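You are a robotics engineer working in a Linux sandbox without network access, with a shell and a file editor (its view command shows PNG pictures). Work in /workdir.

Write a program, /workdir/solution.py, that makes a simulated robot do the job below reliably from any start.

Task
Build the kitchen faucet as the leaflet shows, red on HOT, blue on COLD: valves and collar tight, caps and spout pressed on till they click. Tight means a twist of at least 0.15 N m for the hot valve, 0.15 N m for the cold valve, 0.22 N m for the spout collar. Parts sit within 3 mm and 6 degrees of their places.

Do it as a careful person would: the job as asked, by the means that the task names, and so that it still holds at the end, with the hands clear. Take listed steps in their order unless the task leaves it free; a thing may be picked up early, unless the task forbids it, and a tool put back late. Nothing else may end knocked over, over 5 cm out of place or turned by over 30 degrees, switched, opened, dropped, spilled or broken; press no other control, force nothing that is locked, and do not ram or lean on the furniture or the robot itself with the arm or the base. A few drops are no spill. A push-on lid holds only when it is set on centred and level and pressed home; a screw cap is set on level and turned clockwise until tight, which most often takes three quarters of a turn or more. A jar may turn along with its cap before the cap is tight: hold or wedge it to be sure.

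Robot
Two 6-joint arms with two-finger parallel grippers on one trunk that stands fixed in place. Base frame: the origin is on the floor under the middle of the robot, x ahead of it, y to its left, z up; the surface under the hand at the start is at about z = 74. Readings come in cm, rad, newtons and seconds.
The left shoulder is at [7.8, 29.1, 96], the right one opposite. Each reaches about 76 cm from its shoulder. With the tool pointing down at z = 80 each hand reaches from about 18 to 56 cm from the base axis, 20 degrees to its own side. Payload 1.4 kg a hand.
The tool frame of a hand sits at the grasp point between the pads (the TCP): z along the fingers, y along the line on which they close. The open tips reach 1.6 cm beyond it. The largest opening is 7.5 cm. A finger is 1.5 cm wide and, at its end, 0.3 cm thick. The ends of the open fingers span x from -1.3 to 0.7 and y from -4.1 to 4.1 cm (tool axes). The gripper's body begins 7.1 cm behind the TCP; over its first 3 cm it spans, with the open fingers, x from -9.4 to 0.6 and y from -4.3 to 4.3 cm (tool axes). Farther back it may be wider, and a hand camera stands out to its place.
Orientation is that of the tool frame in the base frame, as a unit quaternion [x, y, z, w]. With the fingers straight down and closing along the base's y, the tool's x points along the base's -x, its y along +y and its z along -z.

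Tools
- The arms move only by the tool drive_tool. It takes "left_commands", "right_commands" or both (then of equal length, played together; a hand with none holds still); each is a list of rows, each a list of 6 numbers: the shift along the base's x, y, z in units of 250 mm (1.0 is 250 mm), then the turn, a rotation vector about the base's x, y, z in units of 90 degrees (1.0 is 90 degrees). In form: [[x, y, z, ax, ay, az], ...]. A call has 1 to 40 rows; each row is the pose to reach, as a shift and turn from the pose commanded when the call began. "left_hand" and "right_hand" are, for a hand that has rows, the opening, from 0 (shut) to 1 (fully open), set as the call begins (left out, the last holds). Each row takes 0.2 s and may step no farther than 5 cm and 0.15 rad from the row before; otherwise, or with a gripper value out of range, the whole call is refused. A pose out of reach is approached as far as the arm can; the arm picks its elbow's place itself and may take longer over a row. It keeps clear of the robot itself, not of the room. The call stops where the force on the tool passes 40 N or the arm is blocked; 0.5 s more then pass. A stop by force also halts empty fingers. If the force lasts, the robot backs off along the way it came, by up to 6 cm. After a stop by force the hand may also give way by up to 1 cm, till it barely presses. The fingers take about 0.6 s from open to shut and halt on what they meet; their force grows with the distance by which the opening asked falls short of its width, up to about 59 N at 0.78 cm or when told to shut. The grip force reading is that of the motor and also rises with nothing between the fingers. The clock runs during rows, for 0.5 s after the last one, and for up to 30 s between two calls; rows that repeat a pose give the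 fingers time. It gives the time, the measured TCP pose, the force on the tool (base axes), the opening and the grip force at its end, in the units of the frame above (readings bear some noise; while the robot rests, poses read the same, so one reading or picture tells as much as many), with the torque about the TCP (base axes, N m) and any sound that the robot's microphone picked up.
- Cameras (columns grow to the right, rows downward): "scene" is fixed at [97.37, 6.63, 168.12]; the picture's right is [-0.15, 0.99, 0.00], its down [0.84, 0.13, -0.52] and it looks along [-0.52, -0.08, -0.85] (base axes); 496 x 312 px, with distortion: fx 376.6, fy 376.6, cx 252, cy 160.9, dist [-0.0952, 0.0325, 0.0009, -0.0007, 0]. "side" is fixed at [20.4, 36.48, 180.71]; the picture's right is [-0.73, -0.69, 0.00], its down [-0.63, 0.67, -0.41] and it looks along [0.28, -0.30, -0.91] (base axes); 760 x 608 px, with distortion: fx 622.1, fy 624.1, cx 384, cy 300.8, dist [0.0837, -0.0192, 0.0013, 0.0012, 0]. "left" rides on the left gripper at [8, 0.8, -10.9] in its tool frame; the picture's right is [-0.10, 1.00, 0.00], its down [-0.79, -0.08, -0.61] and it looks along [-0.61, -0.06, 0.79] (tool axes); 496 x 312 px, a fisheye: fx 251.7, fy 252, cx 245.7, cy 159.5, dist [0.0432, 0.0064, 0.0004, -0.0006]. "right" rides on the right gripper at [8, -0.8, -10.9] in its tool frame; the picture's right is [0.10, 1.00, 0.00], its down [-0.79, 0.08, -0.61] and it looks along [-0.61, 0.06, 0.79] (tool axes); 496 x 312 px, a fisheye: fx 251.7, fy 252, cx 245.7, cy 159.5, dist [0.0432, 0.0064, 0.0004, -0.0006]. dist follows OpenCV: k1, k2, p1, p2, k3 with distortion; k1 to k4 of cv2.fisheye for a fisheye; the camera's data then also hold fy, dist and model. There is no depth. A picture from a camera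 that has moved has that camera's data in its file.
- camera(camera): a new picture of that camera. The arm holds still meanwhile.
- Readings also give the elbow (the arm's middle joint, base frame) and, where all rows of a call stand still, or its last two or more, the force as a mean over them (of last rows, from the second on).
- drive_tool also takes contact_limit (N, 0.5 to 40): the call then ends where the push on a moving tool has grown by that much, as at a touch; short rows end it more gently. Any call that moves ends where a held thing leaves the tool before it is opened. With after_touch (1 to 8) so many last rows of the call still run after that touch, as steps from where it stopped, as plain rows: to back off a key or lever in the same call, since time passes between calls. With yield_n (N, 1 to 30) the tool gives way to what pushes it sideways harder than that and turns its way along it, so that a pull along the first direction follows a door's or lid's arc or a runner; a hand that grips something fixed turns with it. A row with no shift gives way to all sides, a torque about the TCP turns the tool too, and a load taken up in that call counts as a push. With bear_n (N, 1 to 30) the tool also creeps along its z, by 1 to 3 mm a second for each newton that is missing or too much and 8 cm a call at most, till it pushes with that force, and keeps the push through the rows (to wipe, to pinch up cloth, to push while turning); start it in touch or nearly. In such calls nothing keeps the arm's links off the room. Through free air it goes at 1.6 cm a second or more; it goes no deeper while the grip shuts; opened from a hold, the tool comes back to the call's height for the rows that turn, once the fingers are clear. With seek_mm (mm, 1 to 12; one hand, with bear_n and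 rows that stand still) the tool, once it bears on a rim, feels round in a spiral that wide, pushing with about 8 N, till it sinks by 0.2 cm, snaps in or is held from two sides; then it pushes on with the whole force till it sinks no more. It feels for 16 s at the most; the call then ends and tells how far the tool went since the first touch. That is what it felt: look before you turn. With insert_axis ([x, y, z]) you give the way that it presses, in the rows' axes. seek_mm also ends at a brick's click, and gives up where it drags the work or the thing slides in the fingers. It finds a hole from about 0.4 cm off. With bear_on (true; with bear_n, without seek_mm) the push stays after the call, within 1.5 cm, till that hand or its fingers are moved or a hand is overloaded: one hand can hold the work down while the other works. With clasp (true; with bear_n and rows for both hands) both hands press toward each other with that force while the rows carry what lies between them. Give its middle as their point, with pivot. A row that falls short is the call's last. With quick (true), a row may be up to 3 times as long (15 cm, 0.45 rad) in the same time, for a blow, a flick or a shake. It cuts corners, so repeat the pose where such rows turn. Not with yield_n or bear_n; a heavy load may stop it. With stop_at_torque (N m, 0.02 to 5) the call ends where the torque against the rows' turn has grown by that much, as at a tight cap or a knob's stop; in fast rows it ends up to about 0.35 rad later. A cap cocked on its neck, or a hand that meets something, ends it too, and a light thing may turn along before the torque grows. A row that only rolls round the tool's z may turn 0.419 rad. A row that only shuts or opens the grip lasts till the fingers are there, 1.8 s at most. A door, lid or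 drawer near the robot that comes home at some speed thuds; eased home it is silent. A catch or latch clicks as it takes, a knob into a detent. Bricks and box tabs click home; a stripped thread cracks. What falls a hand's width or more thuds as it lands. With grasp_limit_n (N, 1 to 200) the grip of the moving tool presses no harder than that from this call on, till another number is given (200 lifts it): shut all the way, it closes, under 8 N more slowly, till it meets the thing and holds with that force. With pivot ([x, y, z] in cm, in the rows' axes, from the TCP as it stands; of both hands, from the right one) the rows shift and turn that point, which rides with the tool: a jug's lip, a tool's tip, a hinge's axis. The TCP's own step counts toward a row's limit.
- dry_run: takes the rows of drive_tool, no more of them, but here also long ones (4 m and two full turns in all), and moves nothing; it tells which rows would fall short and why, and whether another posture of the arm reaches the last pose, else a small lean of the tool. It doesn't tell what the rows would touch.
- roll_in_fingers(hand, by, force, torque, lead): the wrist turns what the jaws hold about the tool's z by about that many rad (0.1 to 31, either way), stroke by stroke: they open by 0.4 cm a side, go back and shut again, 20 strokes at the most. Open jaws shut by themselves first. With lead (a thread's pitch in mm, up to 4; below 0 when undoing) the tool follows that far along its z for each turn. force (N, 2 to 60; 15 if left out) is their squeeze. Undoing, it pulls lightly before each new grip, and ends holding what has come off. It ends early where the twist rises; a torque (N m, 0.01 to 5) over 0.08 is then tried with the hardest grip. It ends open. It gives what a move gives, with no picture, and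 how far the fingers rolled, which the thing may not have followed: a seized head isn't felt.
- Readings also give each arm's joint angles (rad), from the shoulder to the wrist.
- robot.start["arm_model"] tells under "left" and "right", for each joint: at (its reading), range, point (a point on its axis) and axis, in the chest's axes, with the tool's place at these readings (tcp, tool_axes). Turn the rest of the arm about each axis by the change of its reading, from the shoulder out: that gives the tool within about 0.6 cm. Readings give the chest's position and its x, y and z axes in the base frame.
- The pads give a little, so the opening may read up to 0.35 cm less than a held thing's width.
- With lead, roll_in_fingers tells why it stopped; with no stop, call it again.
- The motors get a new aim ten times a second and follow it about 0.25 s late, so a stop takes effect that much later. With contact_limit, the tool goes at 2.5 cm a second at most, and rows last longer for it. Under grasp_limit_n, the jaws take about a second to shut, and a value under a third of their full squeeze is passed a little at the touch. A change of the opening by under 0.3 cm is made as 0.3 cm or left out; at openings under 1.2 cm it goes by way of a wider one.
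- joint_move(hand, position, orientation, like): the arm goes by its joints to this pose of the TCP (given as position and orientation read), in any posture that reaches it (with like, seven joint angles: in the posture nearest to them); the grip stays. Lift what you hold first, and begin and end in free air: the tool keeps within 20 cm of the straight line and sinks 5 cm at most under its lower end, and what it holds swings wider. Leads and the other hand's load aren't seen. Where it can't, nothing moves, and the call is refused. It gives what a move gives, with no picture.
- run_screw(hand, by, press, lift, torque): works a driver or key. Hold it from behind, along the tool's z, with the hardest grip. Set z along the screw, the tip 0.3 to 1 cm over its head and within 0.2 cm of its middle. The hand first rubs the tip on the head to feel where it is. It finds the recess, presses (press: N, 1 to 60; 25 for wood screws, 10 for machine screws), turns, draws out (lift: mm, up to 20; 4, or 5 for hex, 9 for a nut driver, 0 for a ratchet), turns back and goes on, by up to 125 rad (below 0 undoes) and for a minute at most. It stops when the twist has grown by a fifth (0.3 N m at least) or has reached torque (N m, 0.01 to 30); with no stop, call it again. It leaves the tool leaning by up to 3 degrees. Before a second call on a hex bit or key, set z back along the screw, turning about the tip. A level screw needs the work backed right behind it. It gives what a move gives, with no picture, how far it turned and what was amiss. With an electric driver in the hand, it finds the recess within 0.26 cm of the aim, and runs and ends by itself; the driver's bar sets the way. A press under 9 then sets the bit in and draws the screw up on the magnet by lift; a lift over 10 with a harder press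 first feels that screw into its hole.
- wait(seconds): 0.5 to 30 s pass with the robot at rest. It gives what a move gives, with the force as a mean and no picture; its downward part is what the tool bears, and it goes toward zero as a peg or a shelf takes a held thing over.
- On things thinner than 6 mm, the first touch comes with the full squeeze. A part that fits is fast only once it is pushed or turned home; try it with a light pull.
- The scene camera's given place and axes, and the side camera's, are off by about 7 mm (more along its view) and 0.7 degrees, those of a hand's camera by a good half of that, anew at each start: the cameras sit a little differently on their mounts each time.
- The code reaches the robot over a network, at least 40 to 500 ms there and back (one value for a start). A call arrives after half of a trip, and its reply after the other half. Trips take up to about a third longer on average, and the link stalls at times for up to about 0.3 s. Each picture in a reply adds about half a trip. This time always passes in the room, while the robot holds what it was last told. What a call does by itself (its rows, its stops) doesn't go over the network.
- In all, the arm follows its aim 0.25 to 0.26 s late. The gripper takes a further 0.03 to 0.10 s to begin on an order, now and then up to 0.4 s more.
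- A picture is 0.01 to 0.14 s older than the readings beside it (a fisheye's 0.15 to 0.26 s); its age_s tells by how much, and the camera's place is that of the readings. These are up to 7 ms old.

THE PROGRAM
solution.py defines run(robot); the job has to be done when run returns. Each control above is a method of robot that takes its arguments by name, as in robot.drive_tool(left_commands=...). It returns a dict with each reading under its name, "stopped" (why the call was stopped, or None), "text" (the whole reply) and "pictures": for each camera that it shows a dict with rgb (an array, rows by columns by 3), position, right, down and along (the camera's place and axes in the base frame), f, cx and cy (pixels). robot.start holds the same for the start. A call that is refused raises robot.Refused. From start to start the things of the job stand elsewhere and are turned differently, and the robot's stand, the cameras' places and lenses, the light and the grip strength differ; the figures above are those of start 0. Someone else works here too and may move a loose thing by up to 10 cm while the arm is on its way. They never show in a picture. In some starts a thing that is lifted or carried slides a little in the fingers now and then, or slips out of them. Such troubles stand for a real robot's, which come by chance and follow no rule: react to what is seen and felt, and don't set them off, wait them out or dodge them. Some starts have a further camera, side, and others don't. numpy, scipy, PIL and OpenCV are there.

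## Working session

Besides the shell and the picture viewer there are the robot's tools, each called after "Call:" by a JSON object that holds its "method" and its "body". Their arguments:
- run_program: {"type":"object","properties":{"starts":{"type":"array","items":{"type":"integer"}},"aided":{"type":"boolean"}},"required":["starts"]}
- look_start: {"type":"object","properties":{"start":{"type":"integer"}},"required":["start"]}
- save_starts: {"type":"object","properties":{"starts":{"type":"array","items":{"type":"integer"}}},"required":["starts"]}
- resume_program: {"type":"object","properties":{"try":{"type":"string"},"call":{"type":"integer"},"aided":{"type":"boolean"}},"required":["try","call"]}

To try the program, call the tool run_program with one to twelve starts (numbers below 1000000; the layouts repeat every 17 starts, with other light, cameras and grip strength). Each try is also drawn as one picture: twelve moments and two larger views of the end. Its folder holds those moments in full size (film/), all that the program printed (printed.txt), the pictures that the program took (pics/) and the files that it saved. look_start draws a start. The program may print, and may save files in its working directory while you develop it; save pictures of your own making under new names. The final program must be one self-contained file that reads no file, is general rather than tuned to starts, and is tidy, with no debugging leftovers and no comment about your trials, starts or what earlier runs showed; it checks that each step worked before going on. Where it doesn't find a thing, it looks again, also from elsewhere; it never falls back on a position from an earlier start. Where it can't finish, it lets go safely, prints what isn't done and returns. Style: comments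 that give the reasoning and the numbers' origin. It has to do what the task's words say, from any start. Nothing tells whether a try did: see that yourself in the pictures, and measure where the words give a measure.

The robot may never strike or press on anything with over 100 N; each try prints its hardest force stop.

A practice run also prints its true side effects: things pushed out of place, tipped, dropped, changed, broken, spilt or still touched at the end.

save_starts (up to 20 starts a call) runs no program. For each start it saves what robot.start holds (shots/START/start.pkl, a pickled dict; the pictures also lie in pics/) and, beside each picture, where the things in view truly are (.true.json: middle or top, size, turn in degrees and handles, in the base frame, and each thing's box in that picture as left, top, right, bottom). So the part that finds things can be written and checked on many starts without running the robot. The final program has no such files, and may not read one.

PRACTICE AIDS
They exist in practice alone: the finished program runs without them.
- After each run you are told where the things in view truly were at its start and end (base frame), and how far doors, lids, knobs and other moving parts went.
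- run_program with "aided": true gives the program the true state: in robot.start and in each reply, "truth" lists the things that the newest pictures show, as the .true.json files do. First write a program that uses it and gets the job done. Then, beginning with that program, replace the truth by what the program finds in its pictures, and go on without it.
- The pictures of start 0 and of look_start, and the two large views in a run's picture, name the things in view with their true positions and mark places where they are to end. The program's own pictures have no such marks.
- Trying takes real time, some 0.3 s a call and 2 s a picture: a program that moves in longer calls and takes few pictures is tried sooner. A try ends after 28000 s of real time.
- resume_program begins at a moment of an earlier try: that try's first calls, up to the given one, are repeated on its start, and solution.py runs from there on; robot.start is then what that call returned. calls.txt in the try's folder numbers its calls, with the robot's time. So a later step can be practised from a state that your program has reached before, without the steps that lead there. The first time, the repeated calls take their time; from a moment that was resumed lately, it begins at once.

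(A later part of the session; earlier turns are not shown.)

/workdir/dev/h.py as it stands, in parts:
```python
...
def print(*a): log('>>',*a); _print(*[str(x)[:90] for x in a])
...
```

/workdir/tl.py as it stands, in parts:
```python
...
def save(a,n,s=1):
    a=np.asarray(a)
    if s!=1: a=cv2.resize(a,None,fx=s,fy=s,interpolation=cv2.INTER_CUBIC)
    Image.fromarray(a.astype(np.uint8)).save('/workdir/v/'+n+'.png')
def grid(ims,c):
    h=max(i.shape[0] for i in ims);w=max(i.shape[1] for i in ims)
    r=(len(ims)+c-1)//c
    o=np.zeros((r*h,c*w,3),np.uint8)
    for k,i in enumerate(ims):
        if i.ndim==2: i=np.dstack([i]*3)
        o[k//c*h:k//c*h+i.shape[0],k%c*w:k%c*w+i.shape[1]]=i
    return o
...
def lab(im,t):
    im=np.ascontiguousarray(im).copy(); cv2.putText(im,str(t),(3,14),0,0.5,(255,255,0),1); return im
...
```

View /workdir/runs/047_start152/film.png

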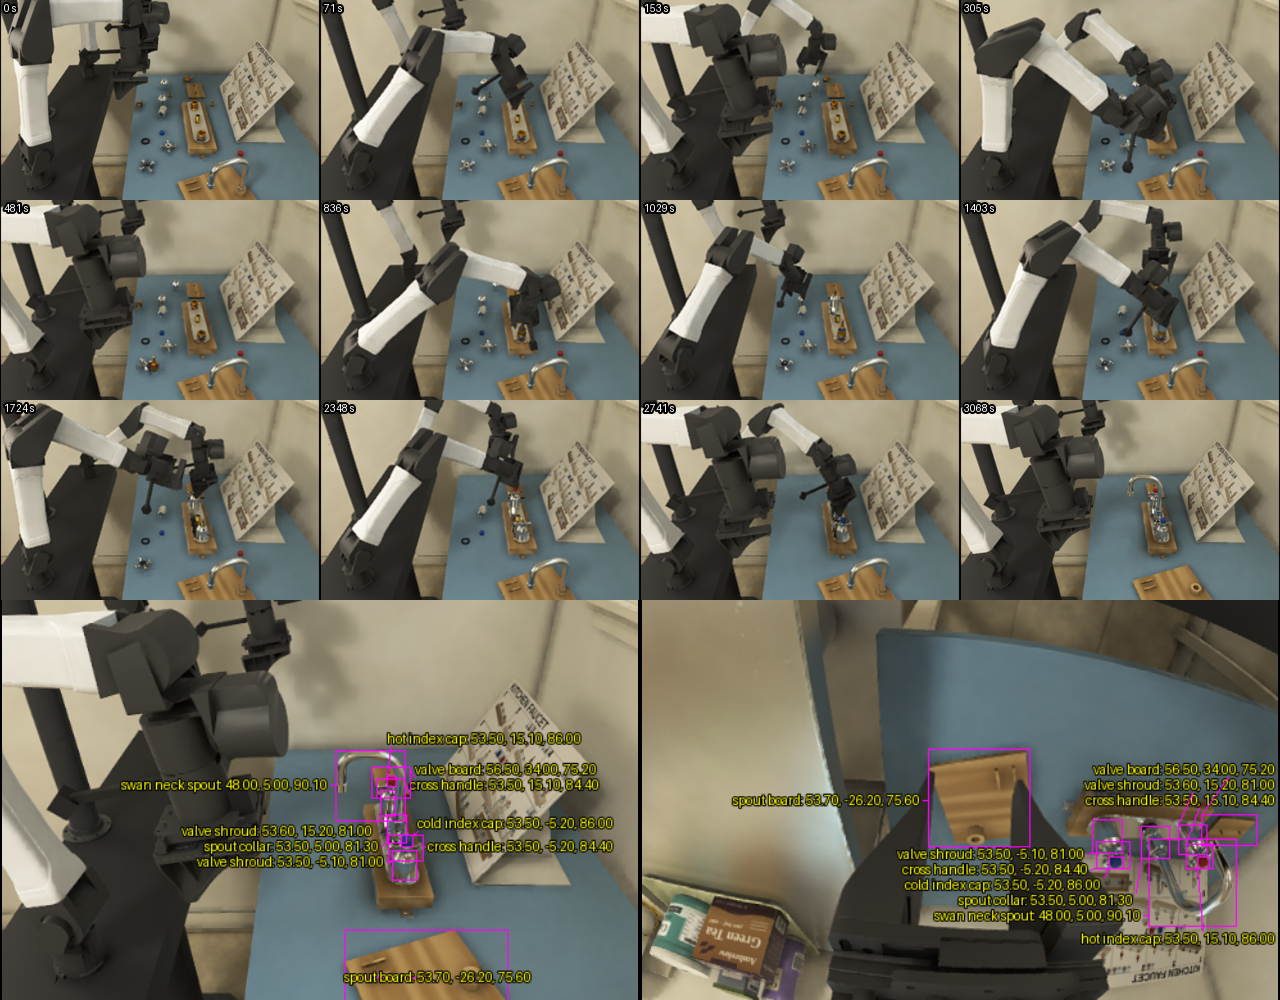

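View /workdir/runs/047_start153/film.png

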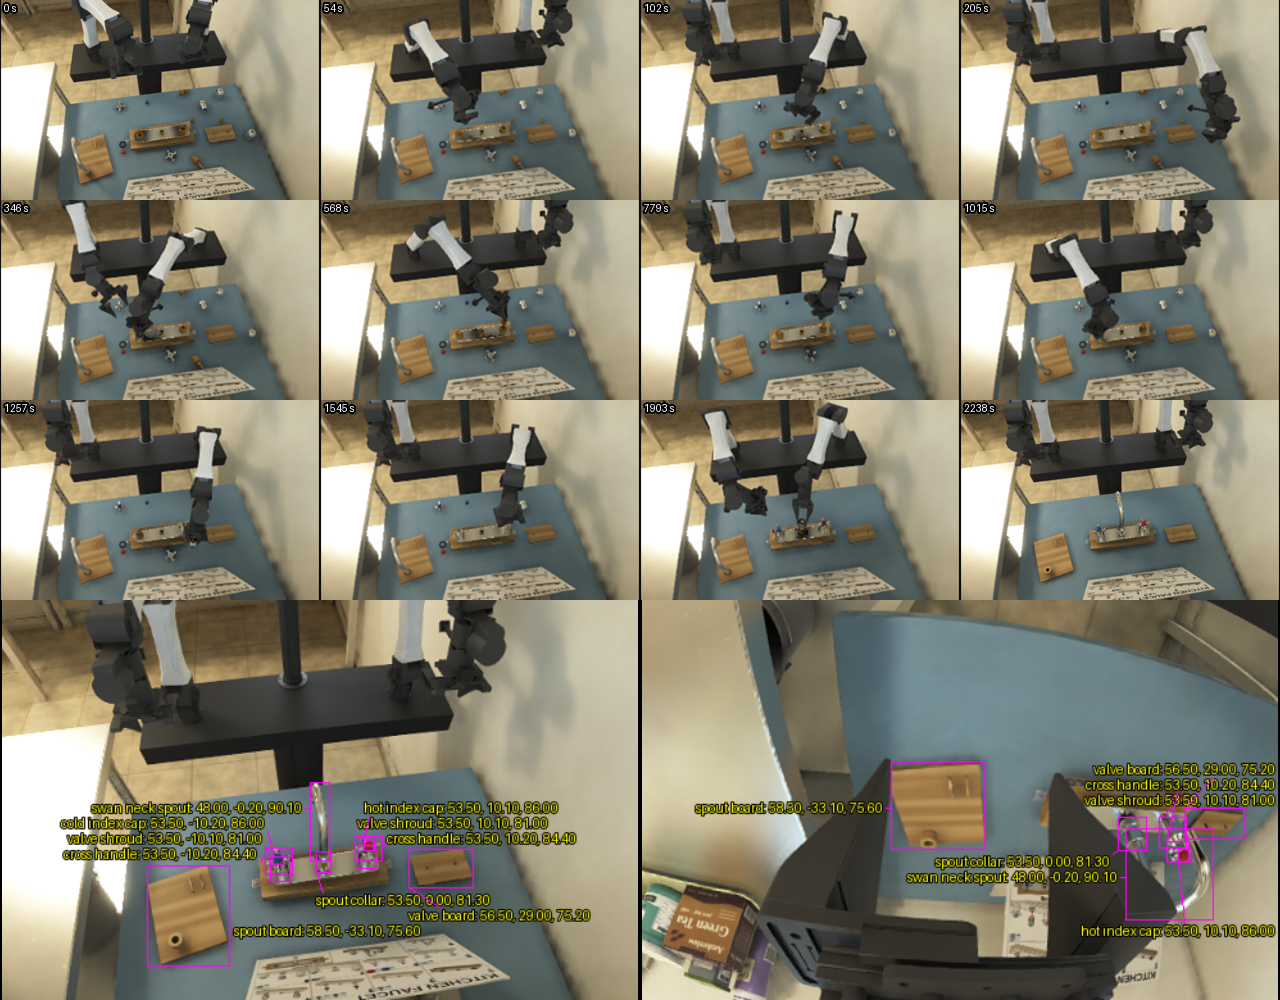

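```bash
cd /workdir && python3 - <<'E'
from dv import *
from PIL import Image
ims=[]
for s,L in ((152,['647_right','655_right','657_left','660_right','662_left','670_right','672_left','717_right','719_left']),(153,['793_left','804_left','806_right','809_left','811_right','882_left','884_right','951_left','953_right'])):
    for n in L: ims.append(lab(np.array(Image.open(f'runs/047_start{s}/pics/{n}.png').convert('RGB')),f'{s} {n}'))
save(grid(ims[:9],3),'s'); save(grid(ims[9:],3),'t')
E
```

```text
(no output)
```

View /workdir/v/s.png

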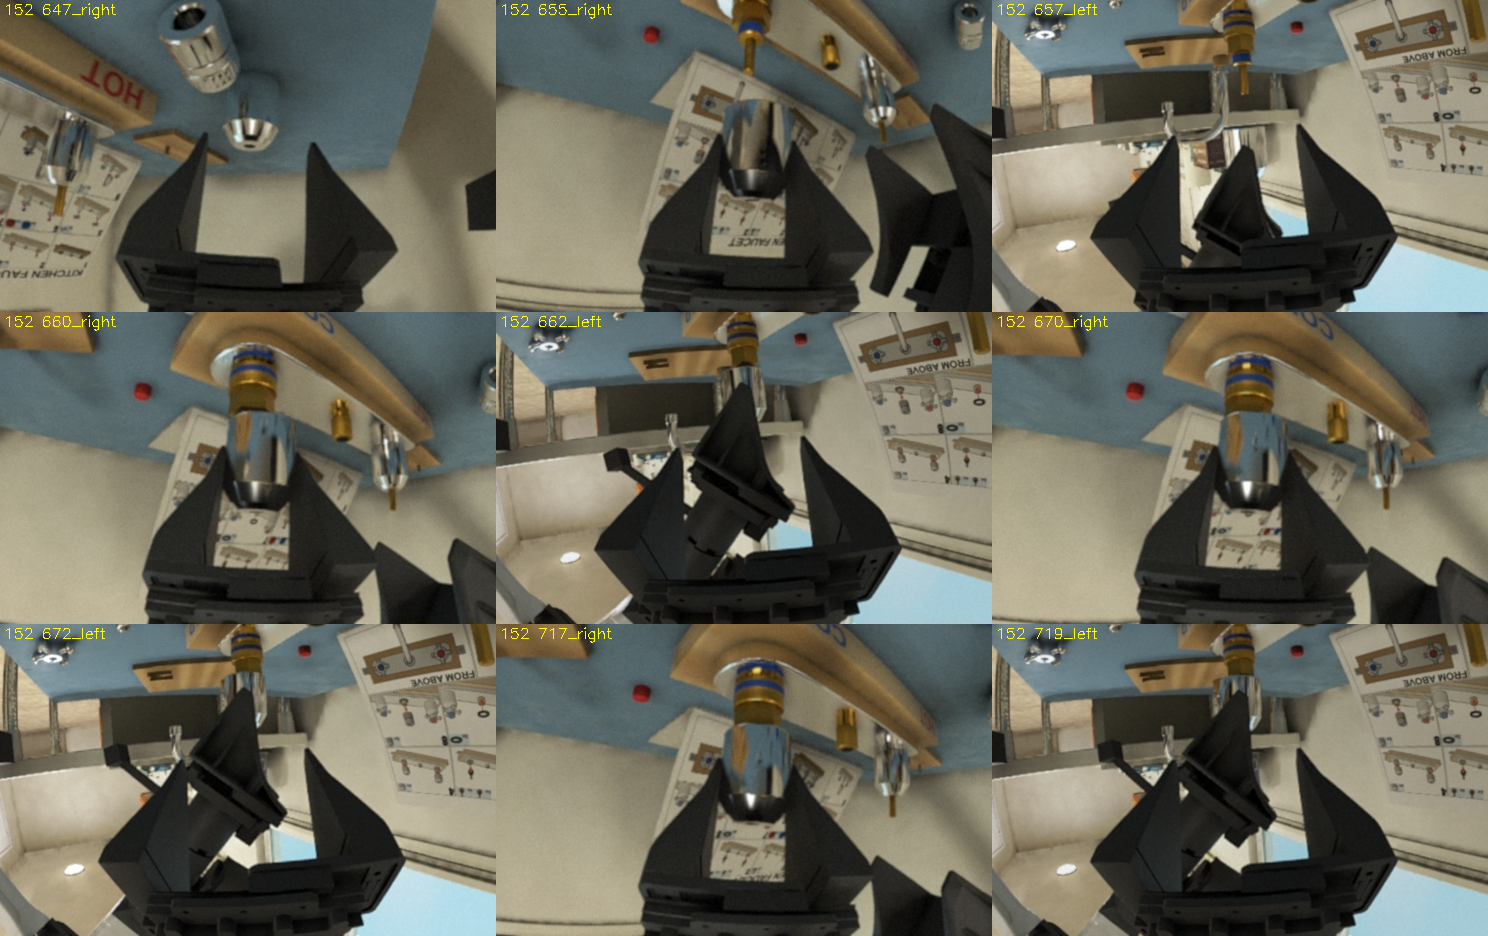

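View /workdir/v/t.png

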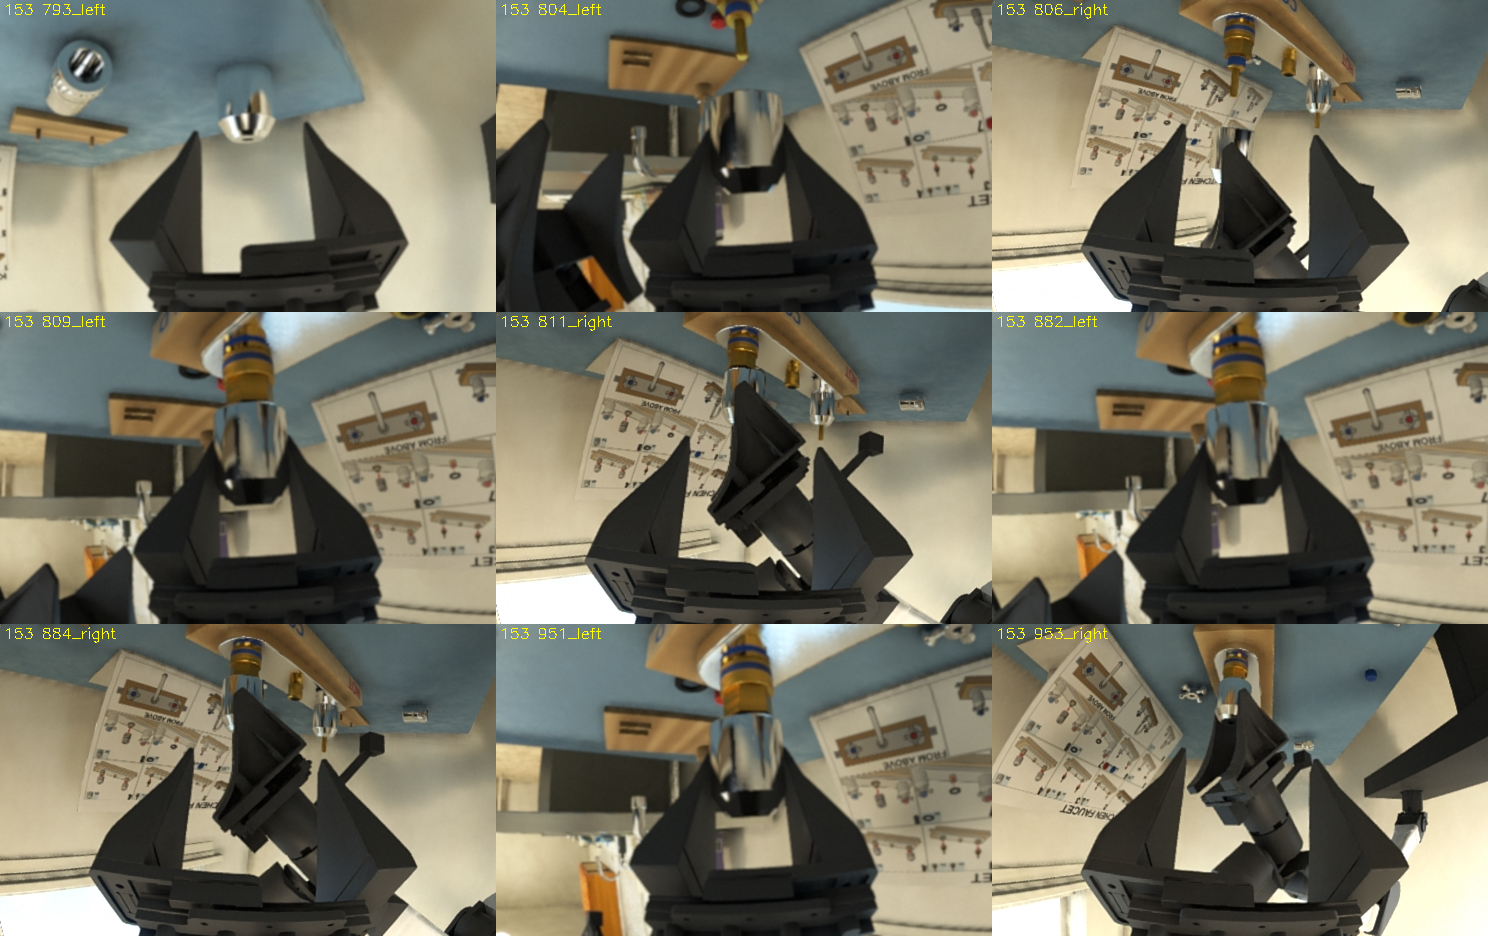

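```bash
cd /workdir && cmp solution.py sol_047_clean.py && echo same && wc -l solution.py && python3 -c "import ast;ast.parse(open('solution.py').read());print('parses')" && grep -nE "open\(|pickle|imwrite|imread|np\.save|np\.load|truth|DEBUG|debug|TODO|FIXME" solution.py | head -20; echo ---; grep -niE "#.*(trial|earlier run|run 0|start [0-9]+|starts [0-9]+)" solution.py | head; echo ---; head -60 solution.py
```

```text
same
2767 solution.py
parses
---
---
import contextlib
import copy
import functools
import itertools
import math
from collections import Counter

import cv2
import numpy as np
from scipy import ndimage
from scipy.optimize import least_squares
from scipy.spatial.transform import Rotation

TABLE = 74.0
UP = np.array([0.0, 0.0, 1.0])
X, Y, Z = 0, 1, 2


# ------------------------------------------------------------------ poses
# A pose is a 4 x 4 matrix. Most helpers also take stacks of them.

def unit(v):
    v = np.asarray(v, float)
    return v / (np.linalg.norm(v, axis=-1, keepdims=True) + 1e-12)


def beyond(v, slack):
    """The vector, shortened by slack."""
    return unit(v) * max(np.linalg.norm(v) - slack, 0.0)


def shift(x=0.0, y=0.0, z=0.0):
    x, y, z = np.broadcast_arrays(x, y, z)
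    T = np.tile(np.eye(4), x.shape + (1, 1))
    T[..., 0, 3], T[..., 1, 3], T[..., 2, 3] = x, y, z
    return T


def spin(axis, angle):
    angle = np.asarray(angle, float)
    T = np.tile(np.eye(4), angle.shape + (1, 1))
    i, j = (axis + 1) % 3, (axis + 2) % 3
    T[..., i, i] = T[..., j, j] = np.cos(angle)
    T[..., j, i], T[..., i, j] = np.sin(angle), -np.sin(angle)
    return T


def frame(position, rotvec=(0.0, 0.0, 0.0)):
    T = shift(*np.moveaxis(position, -1, 0))
    T[..., :3, :3] = Rotation.from_rotvec(np.array(rotvec, float)).as_matrix()
    return T


def place_of(T):
    return T[..., :3, 3]


def rotvec_between(A, B):
    """The turn, about the base's axes, that takes pose A to pose B."""
    return Rotation.from_matrix(B[..., :3, :3] @ np.swapaxes(A[..., :3, :3], -1, -2)).as_rotvec()
```

```bash
cd /workdir && ls -d */ | head -40; D=$(find . -maxdepth 3 -type d -name '*047*' | sort); echo "$D"; for d in $D; do if [ -f $d/printed.txt ]; then echo "== $d"; tail -n 14 $d/printed.txt | cut -c1-200; fi; done
```

```text
__pycache__/
dev/
pics/
runs/
shots/
src/
src_old10/
src_old11/
src_old12/
src_old13/
src_old14/
src_old15/
src_old16/
src_old4/
src_old5/
src_old6/
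src_old7/
src_old8/
src_old9/
start0/
v/
./runs/047_start147
./runs/047_start148
./runs/047_start149
./runs/047_start150
./runs/047_start151
./runs/047_start152
./runs/047_start153
./runs/047_start154
./runs/047_start155
./runs/047_start156
./runs/047_start157
./runs/047_start158
== ./runs/047_start147
Setback: the hot valve doesn't show where it should
The faucet is built.
== ./runs/047_start148
Setback: stopped in row 5 (left hand): the held thing left the tool; the commanded pose is now the measured one
The faucet is built.
== ./runs/047_start149
The faucet is built.
== ./runs/047_start150
Setback: the cold valve isn't where it was
The faucet is built.
== ./runs/047_start151
The faucet is built.
== ./runs/047_start152
Setback: the hot valve doesn't show where it should
Setback: the cold shroud doesn't go in
Setback: the hot cap doesn't sit well
The faucet is built.
== ./runs/047_start153
Setback: stopped in row 3 (left hand): the held thing left the tool; the commanded pose is now the measured one
The faucet is built.
== ./runs/047_start154
The faucet is built.
== ./runs/047_start155
Setback: stopped in row 3 (left hand): the held thing left the tool; the commanded pose is now the measured one
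The faucet is built.
== ./runs/047_start156
Setback: the handle isn't where it was
The faucet is built.
== ./runs/047_start157
The faucet is built.
== ./runs/047_start158
The faucet is built.
```

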